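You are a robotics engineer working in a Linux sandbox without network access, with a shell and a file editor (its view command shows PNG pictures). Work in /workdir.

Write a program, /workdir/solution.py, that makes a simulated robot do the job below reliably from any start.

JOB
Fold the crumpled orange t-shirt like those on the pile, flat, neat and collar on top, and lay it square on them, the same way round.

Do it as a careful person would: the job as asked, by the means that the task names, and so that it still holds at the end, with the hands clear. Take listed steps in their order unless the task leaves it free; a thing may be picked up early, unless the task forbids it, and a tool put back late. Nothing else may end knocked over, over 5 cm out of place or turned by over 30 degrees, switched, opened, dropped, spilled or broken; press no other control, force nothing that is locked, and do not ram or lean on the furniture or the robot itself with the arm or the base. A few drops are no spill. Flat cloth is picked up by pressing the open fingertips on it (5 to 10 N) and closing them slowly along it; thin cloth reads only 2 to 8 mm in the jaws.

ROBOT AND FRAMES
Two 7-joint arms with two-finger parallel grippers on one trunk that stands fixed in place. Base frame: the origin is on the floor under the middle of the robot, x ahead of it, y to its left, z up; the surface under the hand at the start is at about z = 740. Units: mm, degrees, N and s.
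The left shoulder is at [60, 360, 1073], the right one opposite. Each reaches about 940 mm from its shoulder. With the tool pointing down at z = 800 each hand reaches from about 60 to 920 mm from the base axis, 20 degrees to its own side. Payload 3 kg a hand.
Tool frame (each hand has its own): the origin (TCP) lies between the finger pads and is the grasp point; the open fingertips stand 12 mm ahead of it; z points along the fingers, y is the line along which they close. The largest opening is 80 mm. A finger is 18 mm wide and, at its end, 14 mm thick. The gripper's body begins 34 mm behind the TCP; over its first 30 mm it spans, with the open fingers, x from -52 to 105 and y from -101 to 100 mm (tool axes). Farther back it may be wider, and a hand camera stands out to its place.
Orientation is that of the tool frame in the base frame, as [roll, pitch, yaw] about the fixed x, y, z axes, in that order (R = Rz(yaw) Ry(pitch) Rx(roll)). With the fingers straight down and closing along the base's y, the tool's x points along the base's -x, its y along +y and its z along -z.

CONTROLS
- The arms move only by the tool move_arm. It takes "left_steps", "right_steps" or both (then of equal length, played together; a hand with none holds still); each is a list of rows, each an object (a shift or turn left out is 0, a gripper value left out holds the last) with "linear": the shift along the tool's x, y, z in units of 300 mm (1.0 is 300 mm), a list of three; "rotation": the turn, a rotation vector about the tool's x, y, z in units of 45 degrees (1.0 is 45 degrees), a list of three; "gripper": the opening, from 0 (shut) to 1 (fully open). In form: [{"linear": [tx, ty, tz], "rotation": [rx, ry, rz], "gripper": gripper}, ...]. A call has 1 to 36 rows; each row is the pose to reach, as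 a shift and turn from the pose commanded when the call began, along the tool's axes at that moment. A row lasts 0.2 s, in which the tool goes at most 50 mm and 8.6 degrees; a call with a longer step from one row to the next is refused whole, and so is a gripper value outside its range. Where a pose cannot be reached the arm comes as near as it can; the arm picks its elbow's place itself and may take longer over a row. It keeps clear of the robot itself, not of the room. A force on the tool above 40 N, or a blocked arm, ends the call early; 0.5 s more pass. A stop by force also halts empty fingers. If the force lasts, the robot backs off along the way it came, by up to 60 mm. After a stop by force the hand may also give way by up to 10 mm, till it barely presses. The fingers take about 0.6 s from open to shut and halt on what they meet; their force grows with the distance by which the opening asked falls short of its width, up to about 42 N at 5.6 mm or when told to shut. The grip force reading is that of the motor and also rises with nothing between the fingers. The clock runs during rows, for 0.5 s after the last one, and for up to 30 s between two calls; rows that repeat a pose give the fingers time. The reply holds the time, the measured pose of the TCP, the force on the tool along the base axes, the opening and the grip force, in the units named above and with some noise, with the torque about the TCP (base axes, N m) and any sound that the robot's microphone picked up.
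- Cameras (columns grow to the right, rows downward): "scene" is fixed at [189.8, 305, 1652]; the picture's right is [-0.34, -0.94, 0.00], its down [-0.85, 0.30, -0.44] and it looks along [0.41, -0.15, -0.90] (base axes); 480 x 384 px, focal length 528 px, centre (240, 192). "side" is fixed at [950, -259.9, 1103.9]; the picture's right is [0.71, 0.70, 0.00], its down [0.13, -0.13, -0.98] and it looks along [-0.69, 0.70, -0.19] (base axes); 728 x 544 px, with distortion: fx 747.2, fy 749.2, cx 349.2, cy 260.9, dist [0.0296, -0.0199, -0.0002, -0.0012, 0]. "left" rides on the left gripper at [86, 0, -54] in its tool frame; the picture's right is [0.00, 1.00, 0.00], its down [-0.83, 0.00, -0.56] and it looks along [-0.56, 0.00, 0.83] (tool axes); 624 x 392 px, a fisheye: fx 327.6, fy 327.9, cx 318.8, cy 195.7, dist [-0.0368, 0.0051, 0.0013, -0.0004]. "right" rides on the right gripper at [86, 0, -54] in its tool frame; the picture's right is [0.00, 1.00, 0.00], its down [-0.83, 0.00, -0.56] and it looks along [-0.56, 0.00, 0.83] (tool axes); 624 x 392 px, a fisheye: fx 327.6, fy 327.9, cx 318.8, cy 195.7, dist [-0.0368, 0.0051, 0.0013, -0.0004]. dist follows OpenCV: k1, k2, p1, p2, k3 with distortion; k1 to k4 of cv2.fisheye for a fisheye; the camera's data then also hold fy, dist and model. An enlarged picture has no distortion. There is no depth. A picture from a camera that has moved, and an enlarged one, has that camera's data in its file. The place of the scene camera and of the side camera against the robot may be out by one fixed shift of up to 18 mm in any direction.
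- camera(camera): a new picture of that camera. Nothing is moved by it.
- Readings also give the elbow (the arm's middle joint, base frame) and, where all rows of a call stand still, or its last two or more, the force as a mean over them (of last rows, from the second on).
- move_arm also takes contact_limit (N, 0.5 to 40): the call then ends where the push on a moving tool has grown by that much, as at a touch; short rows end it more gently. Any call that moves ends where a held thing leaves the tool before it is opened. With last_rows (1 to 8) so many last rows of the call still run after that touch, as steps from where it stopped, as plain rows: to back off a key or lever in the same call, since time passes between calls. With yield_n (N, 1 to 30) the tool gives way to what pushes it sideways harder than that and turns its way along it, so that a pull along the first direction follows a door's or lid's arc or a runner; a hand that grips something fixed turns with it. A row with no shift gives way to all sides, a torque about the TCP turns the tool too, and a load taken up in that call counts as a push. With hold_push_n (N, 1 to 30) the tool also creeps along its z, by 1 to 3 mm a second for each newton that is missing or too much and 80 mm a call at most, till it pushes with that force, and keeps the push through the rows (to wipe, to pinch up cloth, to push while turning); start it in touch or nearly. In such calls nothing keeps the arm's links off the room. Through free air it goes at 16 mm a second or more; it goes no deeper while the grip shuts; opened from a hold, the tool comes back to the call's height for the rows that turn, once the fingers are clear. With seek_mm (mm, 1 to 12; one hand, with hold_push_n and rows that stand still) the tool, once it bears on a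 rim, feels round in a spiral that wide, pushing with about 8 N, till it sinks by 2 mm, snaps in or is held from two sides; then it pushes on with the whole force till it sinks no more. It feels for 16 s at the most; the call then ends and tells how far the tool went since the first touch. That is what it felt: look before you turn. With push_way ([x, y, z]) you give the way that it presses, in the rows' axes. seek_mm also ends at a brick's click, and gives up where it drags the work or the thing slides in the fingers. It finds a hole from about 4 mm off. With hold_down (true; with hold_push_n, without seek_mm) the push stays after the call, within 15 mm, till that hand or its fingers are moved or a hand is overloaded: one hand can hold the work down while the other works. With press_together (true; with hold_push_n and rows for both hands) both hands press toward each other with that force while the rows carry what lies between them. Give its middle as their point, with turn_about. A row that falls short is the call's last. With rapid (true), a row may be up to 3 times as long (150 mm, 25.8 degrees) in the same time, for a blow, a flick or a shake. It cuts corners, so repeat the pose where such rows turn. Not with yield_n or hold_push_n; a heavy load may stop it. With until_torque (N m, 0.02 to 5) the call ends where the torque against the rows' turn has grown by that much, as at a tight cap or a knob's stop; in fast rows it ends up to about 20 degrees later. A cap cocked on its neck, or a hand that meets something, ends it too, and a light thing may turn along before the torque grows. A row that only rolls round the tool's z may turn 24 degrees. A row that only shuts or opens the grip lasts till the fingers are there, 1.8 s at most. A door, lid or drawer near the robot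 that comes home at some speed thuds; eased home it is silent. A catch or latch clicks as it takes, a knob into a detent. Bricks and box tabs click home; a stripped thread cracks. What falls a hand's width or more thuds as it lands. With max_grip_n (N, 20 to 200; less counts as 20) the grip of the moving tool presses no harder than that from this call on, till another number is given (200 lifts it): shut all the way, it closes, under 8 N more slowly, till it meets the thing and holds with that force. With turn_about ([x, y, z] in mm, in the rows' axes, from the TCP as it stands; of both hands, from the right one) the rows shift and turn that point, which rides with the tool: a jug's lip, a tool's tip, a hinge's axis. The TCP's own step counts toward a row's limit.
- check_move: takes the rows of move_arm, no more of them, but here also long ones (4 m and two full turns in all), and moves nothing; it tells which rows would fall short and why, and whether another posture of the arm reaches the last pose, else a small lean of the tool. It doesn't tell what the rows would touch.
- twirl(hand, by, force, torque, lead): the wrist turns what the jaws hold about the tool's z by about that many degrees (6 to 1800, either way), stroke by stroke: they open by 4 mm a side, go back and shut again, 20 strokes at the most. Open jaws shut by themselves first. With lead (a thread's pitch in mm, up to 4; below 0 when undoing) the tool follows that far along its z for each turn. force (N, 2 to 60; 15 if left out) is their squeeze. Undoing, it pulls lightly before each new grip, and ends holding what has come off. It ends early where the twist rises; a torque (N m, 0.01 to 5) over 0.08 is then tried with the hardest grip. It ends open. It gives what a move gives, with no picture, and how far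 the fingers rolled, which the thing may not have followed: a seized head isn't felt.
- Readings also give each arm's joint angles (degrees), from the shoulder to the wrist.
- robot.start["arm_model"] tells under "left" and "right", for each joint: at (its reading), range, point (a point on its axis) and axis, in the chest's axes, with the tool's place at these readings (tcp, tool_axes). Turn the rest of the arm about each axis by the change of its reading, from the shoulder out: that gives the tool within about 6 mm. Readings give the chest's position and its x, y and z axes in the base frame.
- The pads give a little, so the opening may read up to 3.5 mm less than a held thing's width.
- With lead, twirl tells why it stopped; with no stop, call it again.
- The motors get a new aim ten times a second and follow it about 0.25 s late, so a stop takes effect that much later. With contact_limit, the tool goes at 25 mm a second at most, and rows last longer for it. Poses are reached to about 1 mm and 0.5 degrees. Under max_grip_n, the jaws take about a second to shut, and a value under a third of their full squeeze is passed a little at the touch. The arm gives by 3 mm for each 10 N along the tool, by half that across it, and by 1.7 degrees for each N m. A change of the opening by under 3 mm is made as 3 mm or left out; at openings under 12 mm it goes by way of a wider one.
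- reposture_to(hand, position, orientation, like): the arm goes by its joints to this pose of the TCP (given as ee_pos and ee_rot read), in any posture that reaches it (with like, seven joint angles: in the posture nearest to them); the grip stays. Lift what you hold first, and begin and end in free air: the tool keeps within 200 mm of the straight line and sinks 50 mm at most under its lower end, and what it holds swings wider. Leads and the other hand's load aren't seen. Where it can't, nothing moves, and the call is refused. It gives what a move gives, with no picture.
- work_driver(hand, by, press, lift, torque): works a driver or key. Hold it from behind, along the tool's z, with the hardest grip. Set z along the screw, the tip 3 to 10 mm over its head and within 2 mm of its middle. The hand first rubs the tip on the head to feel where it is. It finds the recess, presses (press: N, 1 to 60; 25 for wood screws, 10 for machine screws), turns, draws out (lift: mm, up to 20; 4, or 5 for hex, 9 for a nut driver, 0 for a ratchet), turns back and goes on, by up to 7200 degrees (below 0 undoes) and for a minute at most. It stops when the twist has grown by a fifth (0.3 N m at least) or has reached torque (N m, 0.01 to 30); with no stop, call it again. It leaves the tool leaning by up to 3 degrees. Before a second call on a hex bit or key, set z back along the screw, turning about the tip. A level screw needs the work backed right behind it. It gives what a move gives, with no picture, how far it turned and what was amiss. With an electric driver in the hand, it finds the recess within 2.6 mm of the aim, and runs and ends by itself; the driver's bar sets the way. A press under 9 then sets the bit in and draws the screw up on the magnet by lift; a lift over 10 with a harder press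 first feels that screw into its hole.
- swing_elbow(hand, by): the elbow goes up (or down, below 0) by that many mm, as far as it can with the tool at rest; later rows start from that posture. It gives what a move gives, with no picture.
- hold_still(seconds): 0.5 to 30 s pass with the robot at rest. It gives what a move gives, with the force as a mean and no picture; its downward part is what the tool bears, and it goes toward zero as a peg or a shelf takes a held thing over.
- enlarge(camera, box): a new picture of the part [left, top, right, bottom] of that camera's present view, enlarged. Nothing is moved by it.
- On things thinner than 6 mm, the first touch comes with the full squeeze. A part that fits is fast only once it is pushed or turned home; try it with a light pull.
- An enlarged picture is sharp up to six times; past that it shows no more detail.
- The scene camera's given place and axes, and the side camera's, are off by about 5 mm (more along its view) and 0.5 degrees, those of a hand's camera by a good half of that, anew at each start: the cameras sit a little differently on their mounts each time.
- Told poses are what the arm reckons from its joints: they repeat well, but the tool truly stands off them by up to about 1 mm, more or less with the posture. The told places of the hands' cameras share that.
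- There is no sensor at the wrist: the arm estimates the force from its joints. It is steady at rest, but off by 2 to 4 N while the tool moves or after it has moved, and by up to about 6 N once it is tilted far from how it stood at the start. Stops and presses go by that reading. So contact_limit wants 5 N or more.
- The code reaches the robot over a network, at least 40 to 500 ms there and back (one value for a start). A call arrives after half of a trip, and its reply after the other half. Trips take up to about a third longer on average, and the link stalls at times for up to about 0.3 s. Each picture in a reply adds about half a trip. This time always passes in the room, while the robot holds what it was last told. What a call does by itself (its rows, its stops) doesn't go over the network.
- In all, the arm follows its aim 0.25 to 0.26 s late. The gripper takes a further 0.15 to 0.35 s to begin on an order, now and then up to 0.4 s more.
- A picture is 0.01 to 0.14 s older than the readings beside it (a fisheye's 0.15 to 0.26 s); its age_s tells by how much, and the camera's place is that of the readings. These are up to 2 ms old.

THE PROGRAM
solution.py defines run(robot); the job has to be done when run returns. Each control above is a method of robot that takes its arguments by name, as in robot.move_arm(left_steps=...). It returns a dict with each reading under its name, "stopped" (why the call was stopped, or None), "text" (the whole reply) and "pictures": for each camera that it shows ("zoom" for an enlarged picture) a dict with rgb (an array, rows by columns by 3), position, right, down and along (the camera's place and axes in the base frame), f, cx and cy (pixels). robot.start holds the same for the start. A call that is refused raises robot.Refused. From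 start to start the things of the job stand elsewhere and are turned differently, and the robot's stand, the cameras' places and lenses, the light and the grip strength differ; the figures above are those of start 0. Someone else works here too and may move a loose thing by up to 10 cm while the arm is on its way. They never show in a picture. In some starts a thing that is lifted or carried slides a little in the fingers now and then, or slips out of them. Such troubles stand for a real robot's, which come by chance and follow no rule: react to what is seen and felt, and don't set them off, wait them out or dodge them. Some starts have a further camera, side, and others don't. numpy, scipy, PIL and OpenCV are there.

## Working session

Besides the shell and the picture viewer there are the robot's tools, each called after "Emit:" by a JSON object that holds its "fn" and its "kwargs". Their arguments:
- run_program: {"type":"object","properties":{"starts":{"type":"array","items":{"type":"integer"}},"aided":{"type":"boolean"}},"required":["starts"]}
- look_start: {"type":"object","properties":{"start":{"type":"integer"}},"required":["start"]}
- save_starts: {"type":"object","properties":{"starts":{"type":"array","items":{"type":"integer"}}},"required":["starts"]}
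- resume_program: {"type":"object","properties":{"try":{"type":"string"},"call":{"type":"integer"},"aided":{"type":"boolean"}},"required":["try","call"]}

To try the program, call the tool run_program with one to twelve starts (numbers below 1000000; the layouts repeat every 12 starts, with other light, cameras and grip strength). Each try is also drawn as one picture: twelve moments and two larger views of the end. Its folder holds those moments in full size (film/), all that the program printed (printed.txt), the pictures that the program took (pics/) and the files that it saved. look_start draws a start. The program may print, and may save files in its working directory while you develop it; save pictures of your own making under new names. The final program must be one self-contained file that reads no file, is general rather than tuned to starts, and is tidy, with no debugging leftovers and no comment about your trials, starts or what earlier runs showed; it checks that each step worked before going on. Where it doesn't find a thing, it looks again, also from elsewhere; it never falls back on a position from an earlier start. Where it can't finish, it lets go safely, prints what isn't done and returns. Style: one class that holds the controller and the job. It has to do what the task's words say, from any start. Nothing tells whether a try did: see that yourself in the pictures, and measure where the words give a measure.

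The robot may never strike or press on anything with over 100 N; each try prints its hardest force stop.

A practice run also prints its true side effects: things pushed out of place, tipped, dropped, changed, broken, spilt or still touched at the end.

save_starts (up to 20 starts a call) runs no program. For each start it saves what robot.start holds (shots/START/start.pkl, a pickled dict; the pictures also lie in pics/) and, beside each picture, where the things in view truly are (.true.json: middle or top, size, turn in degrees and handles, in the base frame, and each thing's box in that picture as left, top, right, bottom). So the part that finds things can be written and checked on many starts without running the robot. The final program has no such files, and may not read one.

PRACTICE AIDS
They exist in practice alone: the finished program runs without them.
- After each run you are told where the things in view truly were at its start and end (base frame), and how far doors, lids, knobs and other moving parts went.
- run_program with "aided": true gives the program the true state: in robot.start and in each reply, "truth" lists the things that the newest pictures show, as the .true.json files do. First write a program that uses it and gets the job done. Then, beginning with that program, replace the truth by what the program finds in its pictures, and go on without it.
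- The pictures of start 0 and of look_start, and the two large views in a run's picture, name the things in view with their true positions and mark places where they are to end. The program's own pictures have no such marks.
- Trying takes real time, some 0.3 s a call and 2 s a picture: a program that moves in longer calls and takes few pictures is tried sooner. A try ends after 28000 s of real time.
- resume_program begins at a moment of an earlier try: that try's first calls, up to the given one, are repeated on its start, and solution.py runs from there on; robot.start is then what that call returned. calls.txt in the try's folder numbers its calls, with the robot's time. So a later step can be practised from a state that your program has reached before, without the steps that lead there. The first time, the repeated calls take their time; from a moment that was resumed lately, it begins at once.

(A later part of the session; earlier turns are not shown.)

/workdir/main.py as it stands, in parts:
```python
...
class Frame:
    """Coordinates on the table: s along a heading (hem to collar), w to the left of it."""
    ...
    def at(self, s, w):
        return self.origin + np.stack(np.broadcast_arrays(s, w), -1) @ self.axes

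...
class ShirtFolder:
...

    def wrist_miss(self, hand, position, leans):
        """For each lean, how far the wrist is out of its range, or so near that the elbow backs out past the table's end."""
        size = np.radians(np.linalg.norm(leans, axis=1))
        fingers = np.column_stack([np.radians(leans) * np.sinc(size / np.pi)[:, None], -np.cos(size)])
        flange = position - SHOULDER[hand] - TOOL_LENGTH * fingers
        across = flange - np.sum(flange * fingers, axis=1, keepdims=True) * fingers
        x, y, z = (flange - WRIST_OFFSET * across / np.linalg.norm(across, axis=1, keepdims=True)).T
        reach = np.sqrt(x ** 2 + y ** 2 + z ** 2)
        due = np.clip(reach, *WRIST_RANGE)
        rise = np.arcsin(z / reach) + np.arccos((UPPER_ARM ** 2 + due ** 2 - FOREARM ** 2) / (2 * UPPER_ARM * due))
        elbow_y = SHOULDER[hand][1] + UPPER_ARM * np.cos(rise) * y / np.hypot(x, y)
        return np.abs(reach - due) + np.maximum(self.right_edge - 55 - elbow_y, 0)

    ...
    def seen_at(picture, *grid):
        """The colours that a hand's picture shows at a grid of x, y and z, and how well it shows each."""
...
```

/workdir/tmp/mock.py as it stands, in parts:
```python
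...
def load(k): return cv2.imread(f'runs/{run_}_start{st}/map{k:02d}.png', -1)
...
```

View /workdir/tmp/c.png

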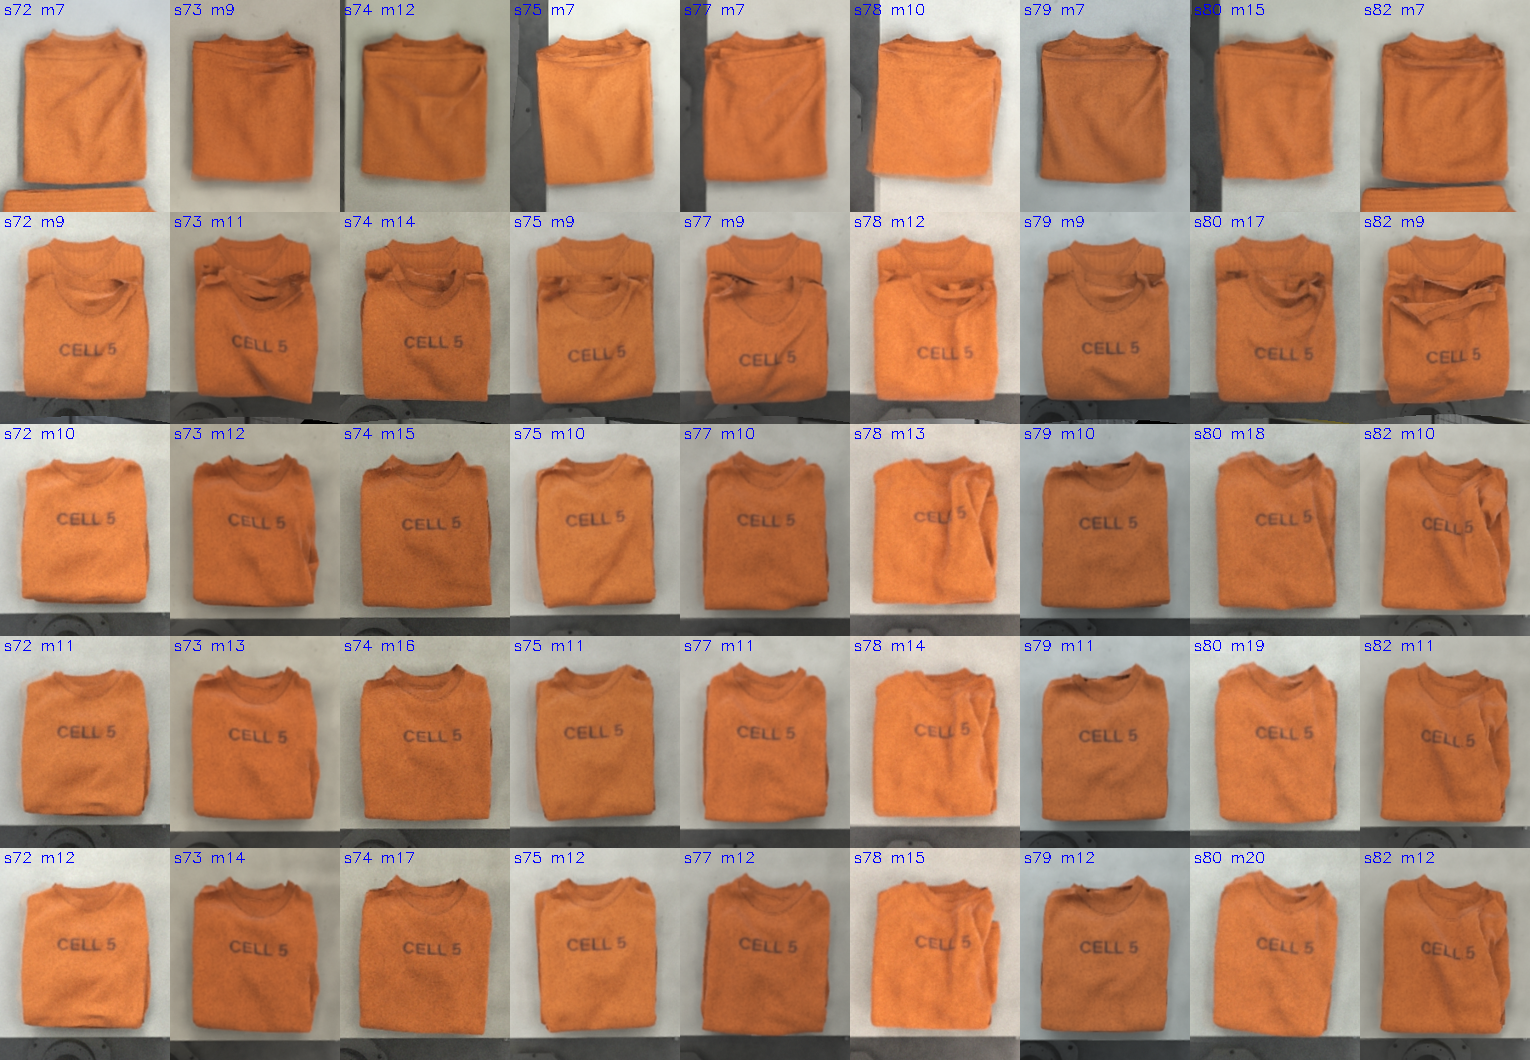

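```bash
cd /workdir && cat tmp/final.py; cat > tmp/v2.py <<'E'
import cv2, numpy as np, sys, glob
rows=[]
for s in sys.argv[2].split(','):
    d=f'runs/{sys.argv[1]}_start{s}'
    ms=sorted(glob.glob(d+'/map*.png')); n=int(sys.argv[3])
    T=[]
    for f in (ms[-n-1],ms[-n],ms[-n+1]):
        a=cv2.imread(f,-1); m=a[...,3]==255; r,c=np.nonzero(m); r0=(r.min()+r.max())//2; c0=(c.min()+c.max())//2
        im=a[r0-110:r0+110,c0-110:c0+110,:3].astype(np.float32)
        im=np.clip(im+1.2*(im-cv2.GaussianBlur(im,(0,0),5)),0,255).astype(np.uint8)
        if f==ms[-n-1]: im=np.ascontiguousarray(np.rot90(im,-1))
        T.append(cv2.resize(im[:,20:200],(306,374),interpolation=cv2.INTER_CUBIC))
    hs=sorted(glob.glob(d+'/hands*.png'))
    for f in (hs[0],hs[-1]):
        T.append(cv2.imread(f)[18:,624+110:624+530])
    row=np.hstack(T); cv2.putText(row,s,(4,16),0,0.6,(255,0,0),2); rows.append(row)
cv2.imwrite('tmp/c.png',np.vstack(rows))
E
python tmp/v2.py 044 78,82,80,73 4; for s in 78 82 80 72; do echo == $s; grep -A16 -m1 '^inspect' runs/044_start$s/log.txt | sed 's/ j\[[^]]*\]//g' | cut -c1-170; grep -E '^hanging' runs/044_start$s/log.txt | cut -c1-150; done
```

```text
# final.py RUN starts [ncols] : maps taken by inspect (pile views) + packet map before, one row per start
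import sys,re,cv2,numpy as np
sys.path.insert(0,'.')
from main import cells
run=sys.argv[1]; starts=sys.argv[2].split(','); N=int(sys.argv[3]) if len(sys.argv)>3 else 4; Z=float(sys.argv[4]) if len(sys.argv)>4 else 1.5
R=125
def tile(d,k,lab,rot=False):
    m=cv2.imread(f'{d}/map{k:02d}.png',-1); ys,xs=np.nonzero(m[...,3]==255); cy,cx=(ys.min()+ys.max())//2,(xs.min()+xs.max())//2
    p=np.pad(m[...,:3],((R,R),(R,R),(0,0)))[cy:cy+2*R,cx:cx+2*R]
    if rot: p=np.ascontiguousarray(np.rot90(p,-1))
    p=cv2.resize(p[:,25:-25],None,fx=Z,fy=Z,interpolation=cv2.INTER_CUBIC); cv2.putText(p,lab,(3,14),0,.5,(255,0,0),1); return p
cols=[]
for s in starts:
    d=f'runs/{run}_start{s}'; L=open(d+'/log.txt').read().split('\n'); k=0; ins=[]; pk=None
    for l in L:
        if l.startswith('map'): k=int(l.split()[1]); z=l.split()[5] if len(l.split())>5 else ''
        if l.startswith('inspect'): ins.append((k,z))
        if l.startswith('STEP lay_on'): pk=k
    T=([tile(d,pk,f's{s} m{pk}',True)] if pk else [])+[tile(d,k,f's{s} m{k} {z}') for k,z in ins]
    T=T[:N-1]+T[-1:] if len(T)>N else T
    T+=[np.zeros((int(2*R*Z),int((2*R-50)*Z),3),np.uint8)]*(N-len(T)); cols.append(np.vstack(T))
cv2.imwrite('tmp/c.png',np.hstack(cols))
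== 78
inspect [-103.1  -16.8] -4.2 [177.1 217.6 148.6 143.7] front [150. 153. 171. 163. 171. 157. 154.] back [-212. -214. -217.] left [149. 148. 135.] right [-144. -141. -136.]
  #217 t=417.1 (3505) l[645,-41,885] F[0,2,1] o39.8 r[646,-261,886] F[1,0,0] o39.5
share left 5.0 1965
share right 13.8 1962
  #220 t=418.8 (3514) l[648,-42,827] F[1,0,0] o39.8 r[645,-261,826] F[1,-2,-1] o39.5
  #221 t=422.1 (3546) l[649,-42,804] F[0,0,4] o39.8 r[645,-261,803] F[0,-1,3] o39.5
  #222 t=423.6 (3562) l[649,-42,803] F[0,1,4] o39.8 r[645,-261,804] F[1,-1,2] o39.5
  #223 t=424.4 (3569) l[649,-42,803] F[0,1,6] o39.8 r[645,-262,804] F[1,-1,2] o39.5
dip left 51.8
dip right 52.8
  #224 t=427.2 (3606) l[664,-42,802] F[-3,-1,5] o2.3 r[661,-261,803] F[1,1,4] o3.4
  #225 t=428.1 (3615) l[664,-42,802] F[-3,-1,5] o2.1 r[662,-261,803] F[1,0,4] o3.4
  #226 t=430.7 (3642) l[759,-30,803] F[-1,-1,1] o2.1 r[764,-255,802] F[0,1,1] o3.1
  #229 t=432.6 (3661) l[759,-30,802] F[1,0,1] o40.0 r[764,-256,803] F[1,1,1] o40.3
  #230 t=434.2 (3673) l[784,-29,882] F[0,-2,-2] o40.3 r[791,-255,882] F[1,1,0] o40.3
  #231 t=435.5 (3677) l[784,-30,979] F[1,1,1] o40.3 r[791,-255,979] F[2,-1,1] o40.3
  #232 t=439.0 (3679) l[508,381,1288] F[-1,-1,0] o80.1 r[592,-150,1292] F[1,-2,1] o80.1
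hanging {'left': 145.0, 'right': 140.0} {'left': 246.5, 'right': 246.5}
== 82
inspect [-116.7  -14.1] 2.5 [176.1 226.6 149.5 148.3] front [146. 150. 168. 161. 171. 156. 152.] back [-225. -222. -213.] left [147. 147. 134.] right [-146. -144. -141.]
  #144 t=268.7 (2288) l[482,12,886] F[1,1,1] o39.6 r[486,-208,887] F[0,1,0] o39.6
share left 4.3 1963
share right 12.7 1960
  #147 t=270.3 (2297) l[481,12,828] F[0,1,1] o39.6 r[487,-207,827] F[1,1,0] o39.6
  #148 t=273.7 (2353) l[481,12,801] F[1,1,3] o39.6 r[488,-207,803] F[-2,1,4] o39.8
  #149 t=275.3 (2380) l[482,12,800] F[0,1,6] o39.8 r[488,-207,804] F[0,0,2] o39.8
  #150 t=276.1 (2393) l[481,12,800] F[0,0,8] o39.6 r[488,-207,804] F[0,0,2] o39.8
dip left 48.8
dip right 52.6
  #151 t=279.0 (2446) l[496,12,799] F[-5,0,10] o6.2 r[504,-208,803] F[-3,1,2] o2.5
  #152 t=279.8 (2460) l[496,12,799] F[-5,0,9] o6.2 r[504,-208,803] F[-3,1,1] o2.5
  #153 t=282.7 (2511) l[612,21,802] F[0,0,1] o6.0 r[614,-204,803] F[-2,0,0] o2.5
  #156 t=284.5 (2540) l[612,21,803] F[1,0,1] o39.8 r[614,-204,803] F[-2,0,0] o39.6
  #157 t=286.2 (2553) l[637,21,882] F[1,1,1] o39.8 r[640,-204,883] F[0,0,0] o39.6
  #158 t=287.4 (2554) l[636,21,980] F[0,0,0] o39.8 r[640,-204,980] F[-1,1,-2] o39.6
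  #159 t=291.0 (2557) l[424,382,1288] F[1,2,0] o79.8 r[444,-95,1292] F[0,-1,-1] o79.6
hanging {'left': 152.0, 'right': 133.0} {'left': 248.5, 'right': 248.5}
hanging {'left': 146.0, 'right': 139.0} {'left': 244.10098523888712, 'right': 252.89901476111288}
== 80
inspect [-106.8  -21.1] -1.5 [178. 222. 139. 145.] front [149. 150. 173. 162. 173. 157. 154.] back [-219. -220. -219.] left [138. 135. 139.] right [-141. -140. -137.]
  #283 t=623.1 (4437) l[652,-34,885] F[0,1,0] o39.6 r[652,-257,887] F[0,1,0] o40.0
share left 8.1 1962
share right 17.0 1958
  #286 t=625.6 (4443) l[654,-36,827] F[0,1,1] o39.6 r[650,-255,828] F[0,1,1] o40.0
  #287 t=629.1 (4471) l[654,-36,805] F[-2,2,4] o39.6 r[650,-255,803] F[-1,1,3] o40.0
  #288 t=630.7 (4484) l[654,-36,805] F[0,0,3] o39.6 r[650,-255,803] F[-1,2,3] o40.0
  #289 t=631.7 (4491) l[654,-36,804] F[0,0,4] o39.6 r[650,-255,802] F[-2,0,5] o40.0
dip left 53.5
dip right 51.0
  #290 t=634.7 (4519) l[669,-36,804] F[-3,1,2] o6.1 r[665,-255,801] F[-3,0,5] o4.7
  #291 t=635.7 (4527) l[669,-36,804] F[-3,1,3] o6.1 r[665,-255,801] F[-3,0,5] o4.7
  #292 t=638.8 (4551) l[771,-27,803] F[-2,0,2] o3.2 r[770,-250,802] F[-1,0,0] o3.6
  #295 t=641.3 (4573) l[772,-26,803] F[0,1,2] o40.3 r[770,-251,802] F[-1,1,-1] o39.6
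  #296 t=643.1 (4583) l[797,-26,882] F[0,1,0] o40.3 r[795,-250,882] F[-1,0,-2] o39.6
  #297 t=644.6 (4584) l[797,-26,980] F[0,2,1] o40.3 r[794,-251,979] F[-1,0,-1] o39.6
  #298 t=648.4 (4585) l[521,381,1291] F[1,0,-1] o79.9 r[596,-141,1289] F[-1,-1,-1] o79.6
hanging {'left': 133.0, 'right': 130.0} {'left': 240.5, 'right': 240.5}
== 72
inspect [-98.6  -5.3] 1.0 [172.9 216.8 145.3 149.8] front [143. 149. 165. 160. 169. 153. 151.] back [-206. -215. -212.] left [146. 140. 131.] right [-145. -147. -138.]
  #137 t=249.6 (2153) l[502,15,885] F[1,-1,-2] o39.6 r[506,-209,888] F[1,0,3] o39.8
share left 1.4 1961
share right 13.0 1963
  #140 t=251.1 (2163) l[502,13,827] F[-2,0,-1] o39.6 r[505,-206,827] F[0,0,1] o39.8
  #141 t=254.3 (2222) l[503,13,804] F[-1,1,3] o39.6 r[506,-206,803] F[1,2,3] o39.8
  #142 t=255.6 (2242) l[502,14,804] F[0,0,2] o39.6 r[506,-206,802] F[0,0,4] o39.8
  #143 t=256.4 (2254) l[502,14,804] F[0,0,3] o39.6 r[506,-206,802] F[1,0,5] o39.8
dip left 53.2
dip right 50.7
  #144 t=259.4 (2314) l[519,14,803] F[-3,0,3] o2.4 r[520,-206,801] F[-4,0,7] o8.1
  #145 t=260.1 (2327) l[518,14,803] F[-2,0,3] o2.4 r[520,-206,801] F[-3,0,6] o8.1
  #146 t=262.7 (2373) l[614,18,804] F[-1,0,0] o2.4 r[616,-207,803] F[0,0,4] o4.8
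  #149 t=264.3 (2403) l[614,18,803] F[0,0,-1] o40.3 r[615,-207,802] F[2,0,1] o39.8
  #150 t=265.9 (2424) l[640,18,884] F[-1,0,-3] o40.5 r[640,-207,882] F[1,0,0] o39.8
  #151 t=267.1 (2428) l[639,19,980] F[1,-2,0] o40.5 r[641,-207,979] F[0,-1,-1] o39.8
  #152 t=270.6 (2431) l[428,382,1291] F[-1,-4,1] o80.1 r[443,-95,1291] F[1,1,-1] o79.9
hanging {'left': 140.0, 'right': 137.0} {'left': 263.5, 'right': 263.5}
```

View /workdir/tmp/c.png

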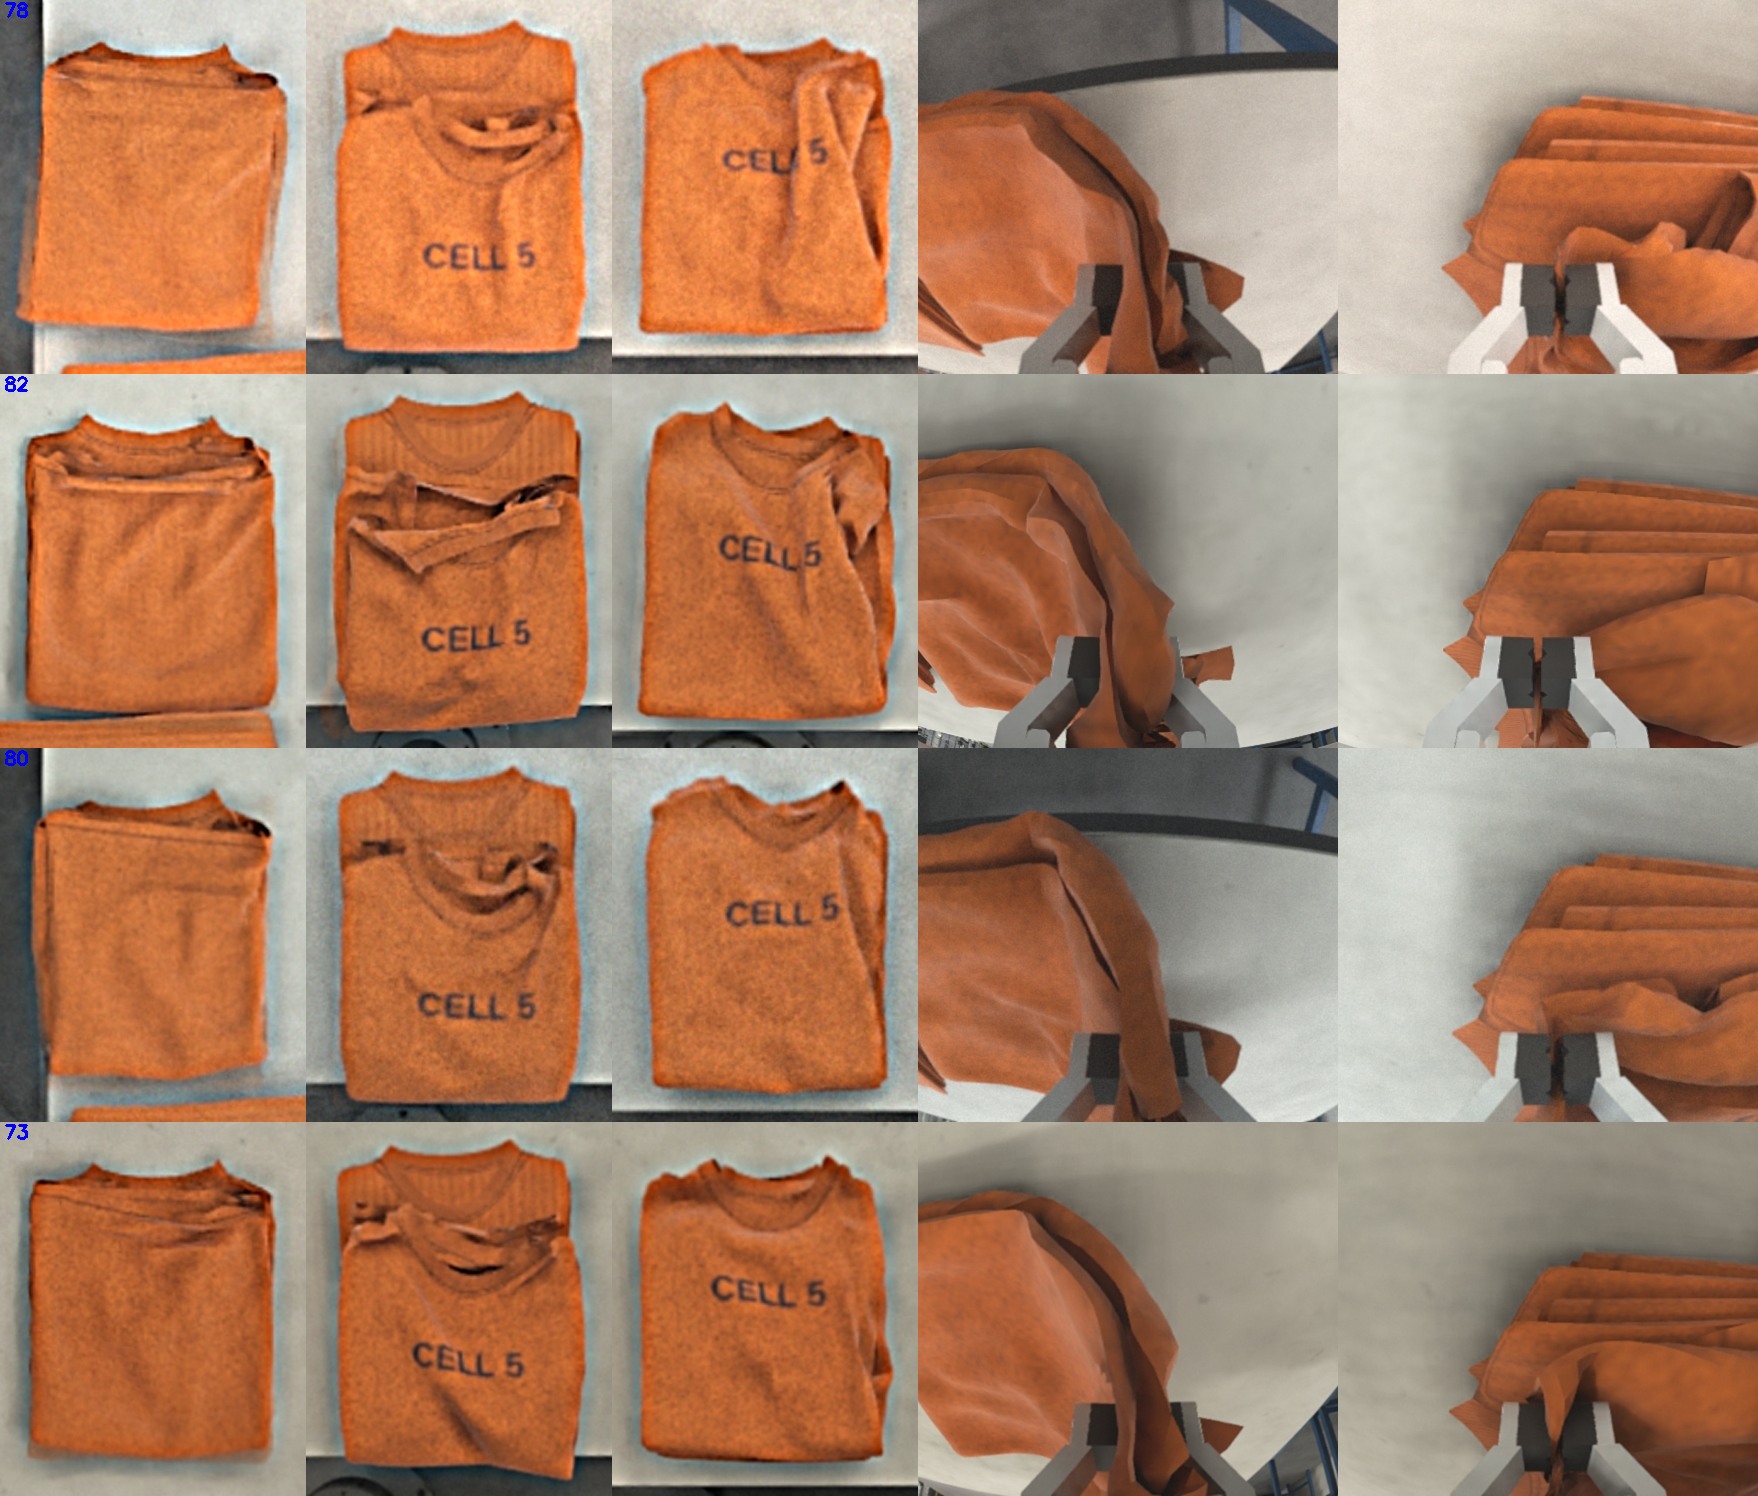

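```bash
cd /workdir && cat > tmp/tug.py <<'E'
import cv2, numpy as np, sys, glob, re
T=[]
for r in sys.argv[1:]:
  for d in sorted(glob.glob(f'runs/{r}_start*')):
    L=open(d+'/log.txt').read().split('\n')
    idx=[i for i,l in enumerate(L) if l.startswith('inspect')]
    if len(idx)<2: continue
    seg=L[idx[0]:idx[1]]
    j=[i for i,l in enumerate(seg) if l.startswith('dip right')]
    if not j: continue
    j=j[0]
    mv=[l for l in seg[j:] if l.startswith('  #')]
    pre=[l for l in seg[:j] if l.startswith('  #')][-1]
    F=[int(x.split(',')[2]) for x in re.findall(r'F\[([^\]]*)\]',pre)]
    o=re.findall(r' o([\d.]+) ',mv[2])
    k=int([l for l in seg if l.startswith('map')][-1].split()[1])
    a=cv2.imread(f'{d}/map{k:02d}.png',-1); m=a[...,3]==255; rr,c=np.nonzero(m); r0=(rr.min()+rr.max())//2; c0=(c.min()+c.max())//2
    im=a[r0-115:r0+105,c0-88:c0+88,:3].astype(np.float32)
    im=np.clip(im+1.0*(im-cv2.GaussianBlur(im,(0,0),5)),0,255).astype(np.uint8)
    im=cv2.resize(im,(229,286),interpolation=cv2.INTER_CUBIC)
    asd=L[idx[0]].split(']')[0].split()[-1]
    cv2.putText(im,f'{d.split("start")[1]} F{F[0]},{F[1]} o{o[0]},{o[1]} w{asd}',(2,14),0,0.45,(255,0,0),1); T.append(im)
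T+=[0*T[0]]*(-len(T)%7)
cv2.imwrite('tmp/c.png',np.vstack([np.hstack(T[i:i+7]) for i in range(0,len(T),7)]))
E
python tmp/tug.py 042 043 044; diff <(sed -n '/def draw_out_chest/,/def pat_flat/p' tmp/main_v12.py) <(sed -n '/def draw_out_chest/,/def pat_flat/p' main.py); grep -E '^(HEM_BITE|SKIM|LANDING)' tmp/main_v1[12].py
```

```text
4c4,5
<         at, skew = self.pile.of(logo.origin)[0], np.radians(logo.angle - self.pile.angle) / 2
---
>         (at, aside), skew = self.pile.of(logo.origin), np.radians(logo.angle - self.pile.angle) / 2
>         centring = np.clip(0.4 * (aside + 3), -10, 10)
9c10
<         self.carry({hand: [self.abreast(top, hand, s - along * (PRINT_AT - at - skew * w - 29), 1.02 * w, PILE_HEIGHT + height)
---
>         self.carry({hand: [self.abreast(top, hand, s - along * (PRINT_AT - at - skew * w - 29), 1.02 * w + along * centring, PILE_HEIGHT + height)
tmp/main_v11.py:HEM_BITE, PACKET_BITE, INSET = 40.0, 70.0, 30.0
tmp/main_v11.py:SKIM = 1.5
tmp/main_v11.py:LANDING, PRINT_AT, PRINT_TO_GRIP = 2.0, 18.0, 128.0
tmp/main_v12.py:HEM_BITE, PACKET_BITE, INSET = 40.0, 66.0, 30.0
tmp/main_v12.py:SKIM = 1.5
tmp/main_v12.py:LANDING, PRINT_AT, PRINT_TO_GRIP = 8.0, 25.0, 128.0
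```

View /workdir/tmp/c.png

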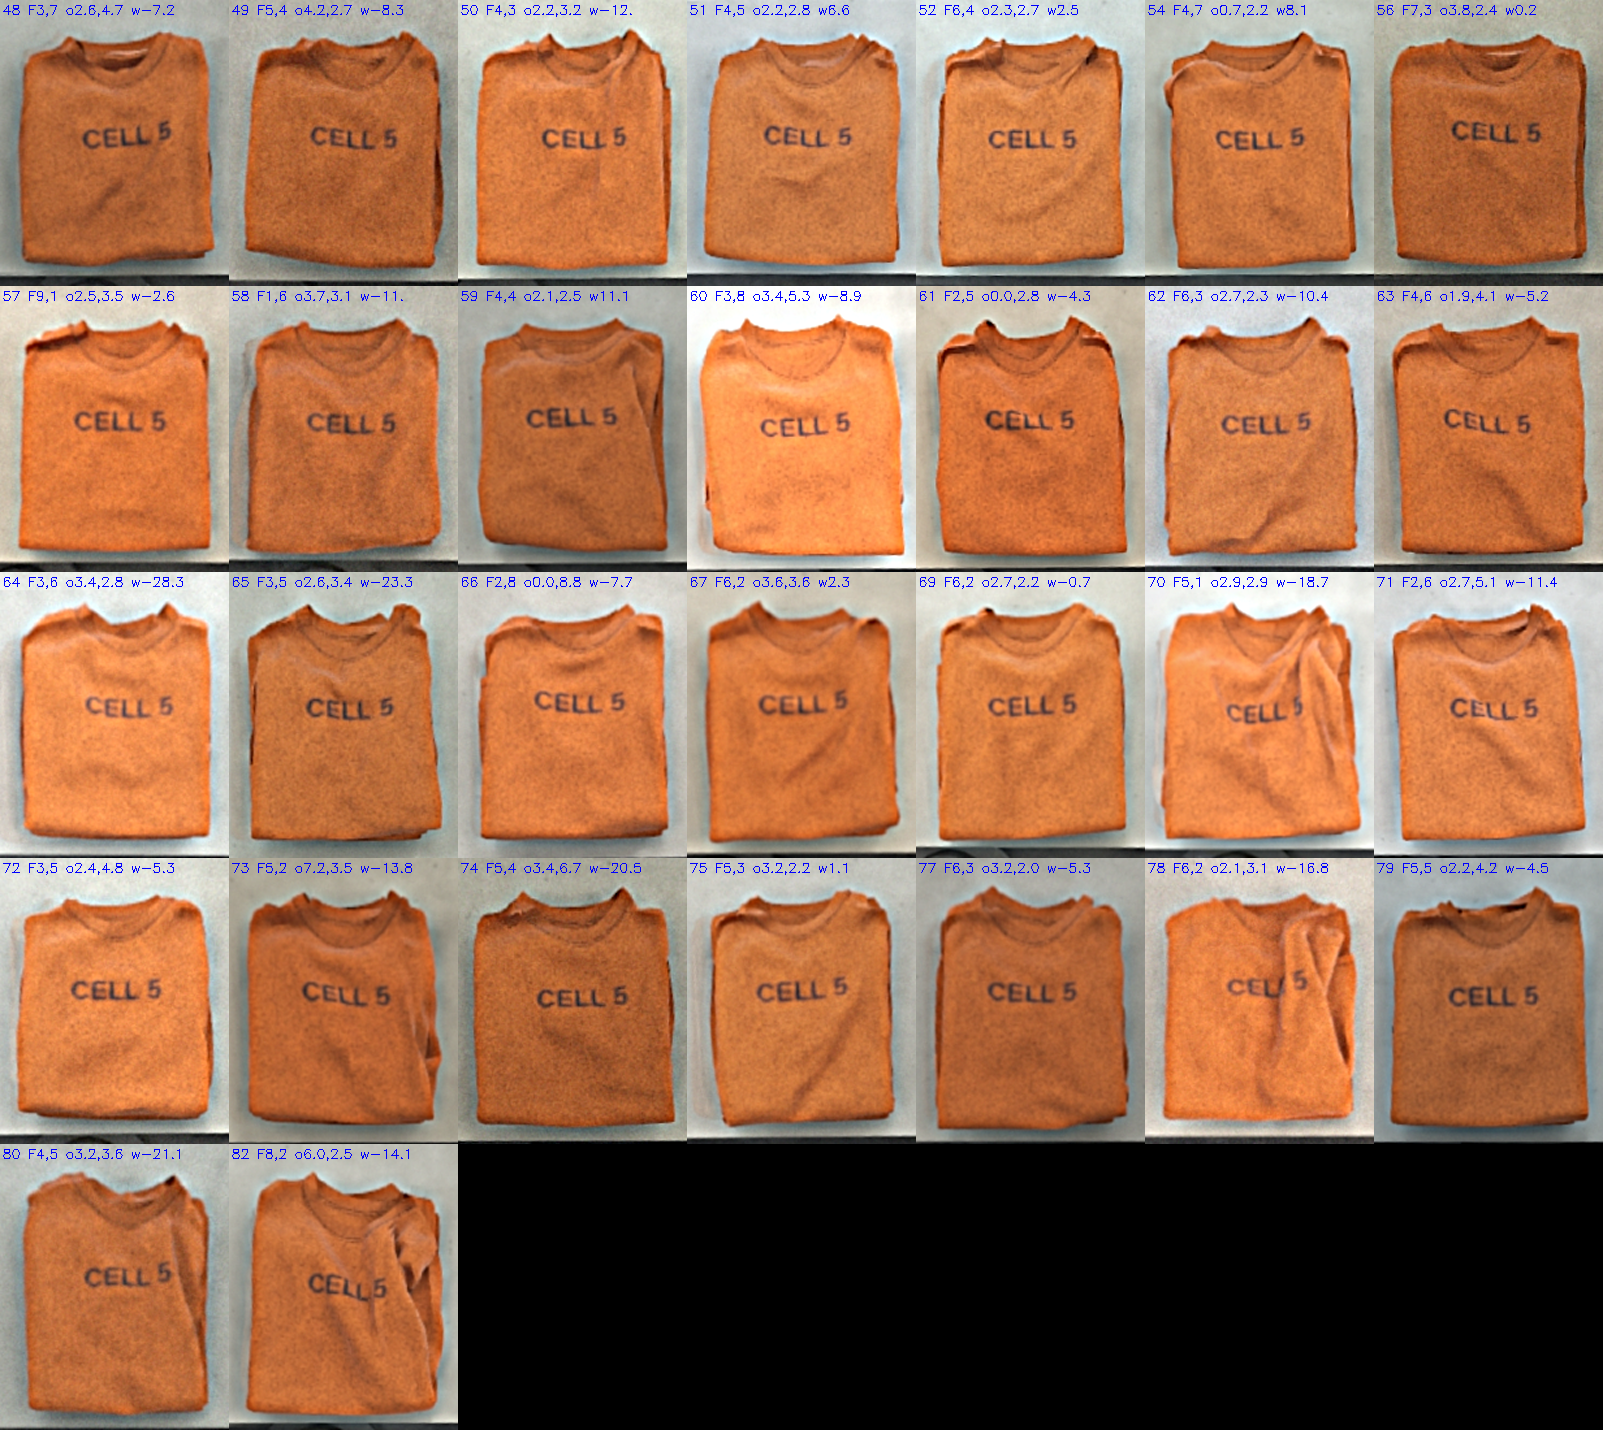

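```bash
cd /workdir && cat > tmp/v3.py <<'E'
import cv2, numpy as np, sys, glob, json
sys.path.insert(0,'.')
from main import *
cols=[]
for a in sys.argv[1:]:
    d='runs/'+a.replace(':','_start')
    L=open(d+'/log.txt').read().split('\n')
    idx=[i for i,l in enumerate(L) if l.startswith('inspect')]
    pl=[l for l in L[:idx[0]] if l.startswith('pile')][-1].replace('[',' ').replace(']',' ').split()
    pile=Frame((float(pl[1]),float(pl[2])),float(pl[3]))
    fs=sorted(glob.glob(d+'/pics/*_right.json')); J=[json.load(open(f)) for f in fs]
    J=[j.get('camera',j) for j in J]
    P=np.array([j['position'] for j in J])
    near=np.linalg.norm(P[:,:2]-pile.origin,axis=1)
    k=[i for i in range(len(fs)) if 920<P[i,2]<960 and near[i]<260 and P[i-1,2]>1300][-1]
    T=[]
    for i in (k-1,k+2):
        pic=dict(J[i],rgb=cv2.imread(fs[i][:-4]+'png'))
        s,w=np.meshgrid(np.arange(210,-230,-1.1),np.arange(165,-165,-1.1),indexing='ij')
        im=ShirtFolder.seen_at(pic,*pile.at(s,w).transpose(2,0,1),800.)[0]
        T.append(np.clip(im+1.5*(im-cv2.GaussianBlur(im,(0,0),9)),0,255).astype(np.uint8))
    W=T[0].shape[1]
    T[1:1]=[cv2.resize(cv2.imread(fs[i][:-4]+'png')[110:,130:510],(W,222),interpolation=cv2.INTER_AREA) for i in (k,k+1)]
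    c=np.vstack(T); cv2.putText(c,a,(3,14),0,.5,(255,0,0),1); cols.append(c)
cv2.imwrite('tmp/c.png',np.hstack(cols))
E
python tmp/v3.py 043:70 044:78 044:82 044:80 044:74 043:64
```

```text
(no output)
```

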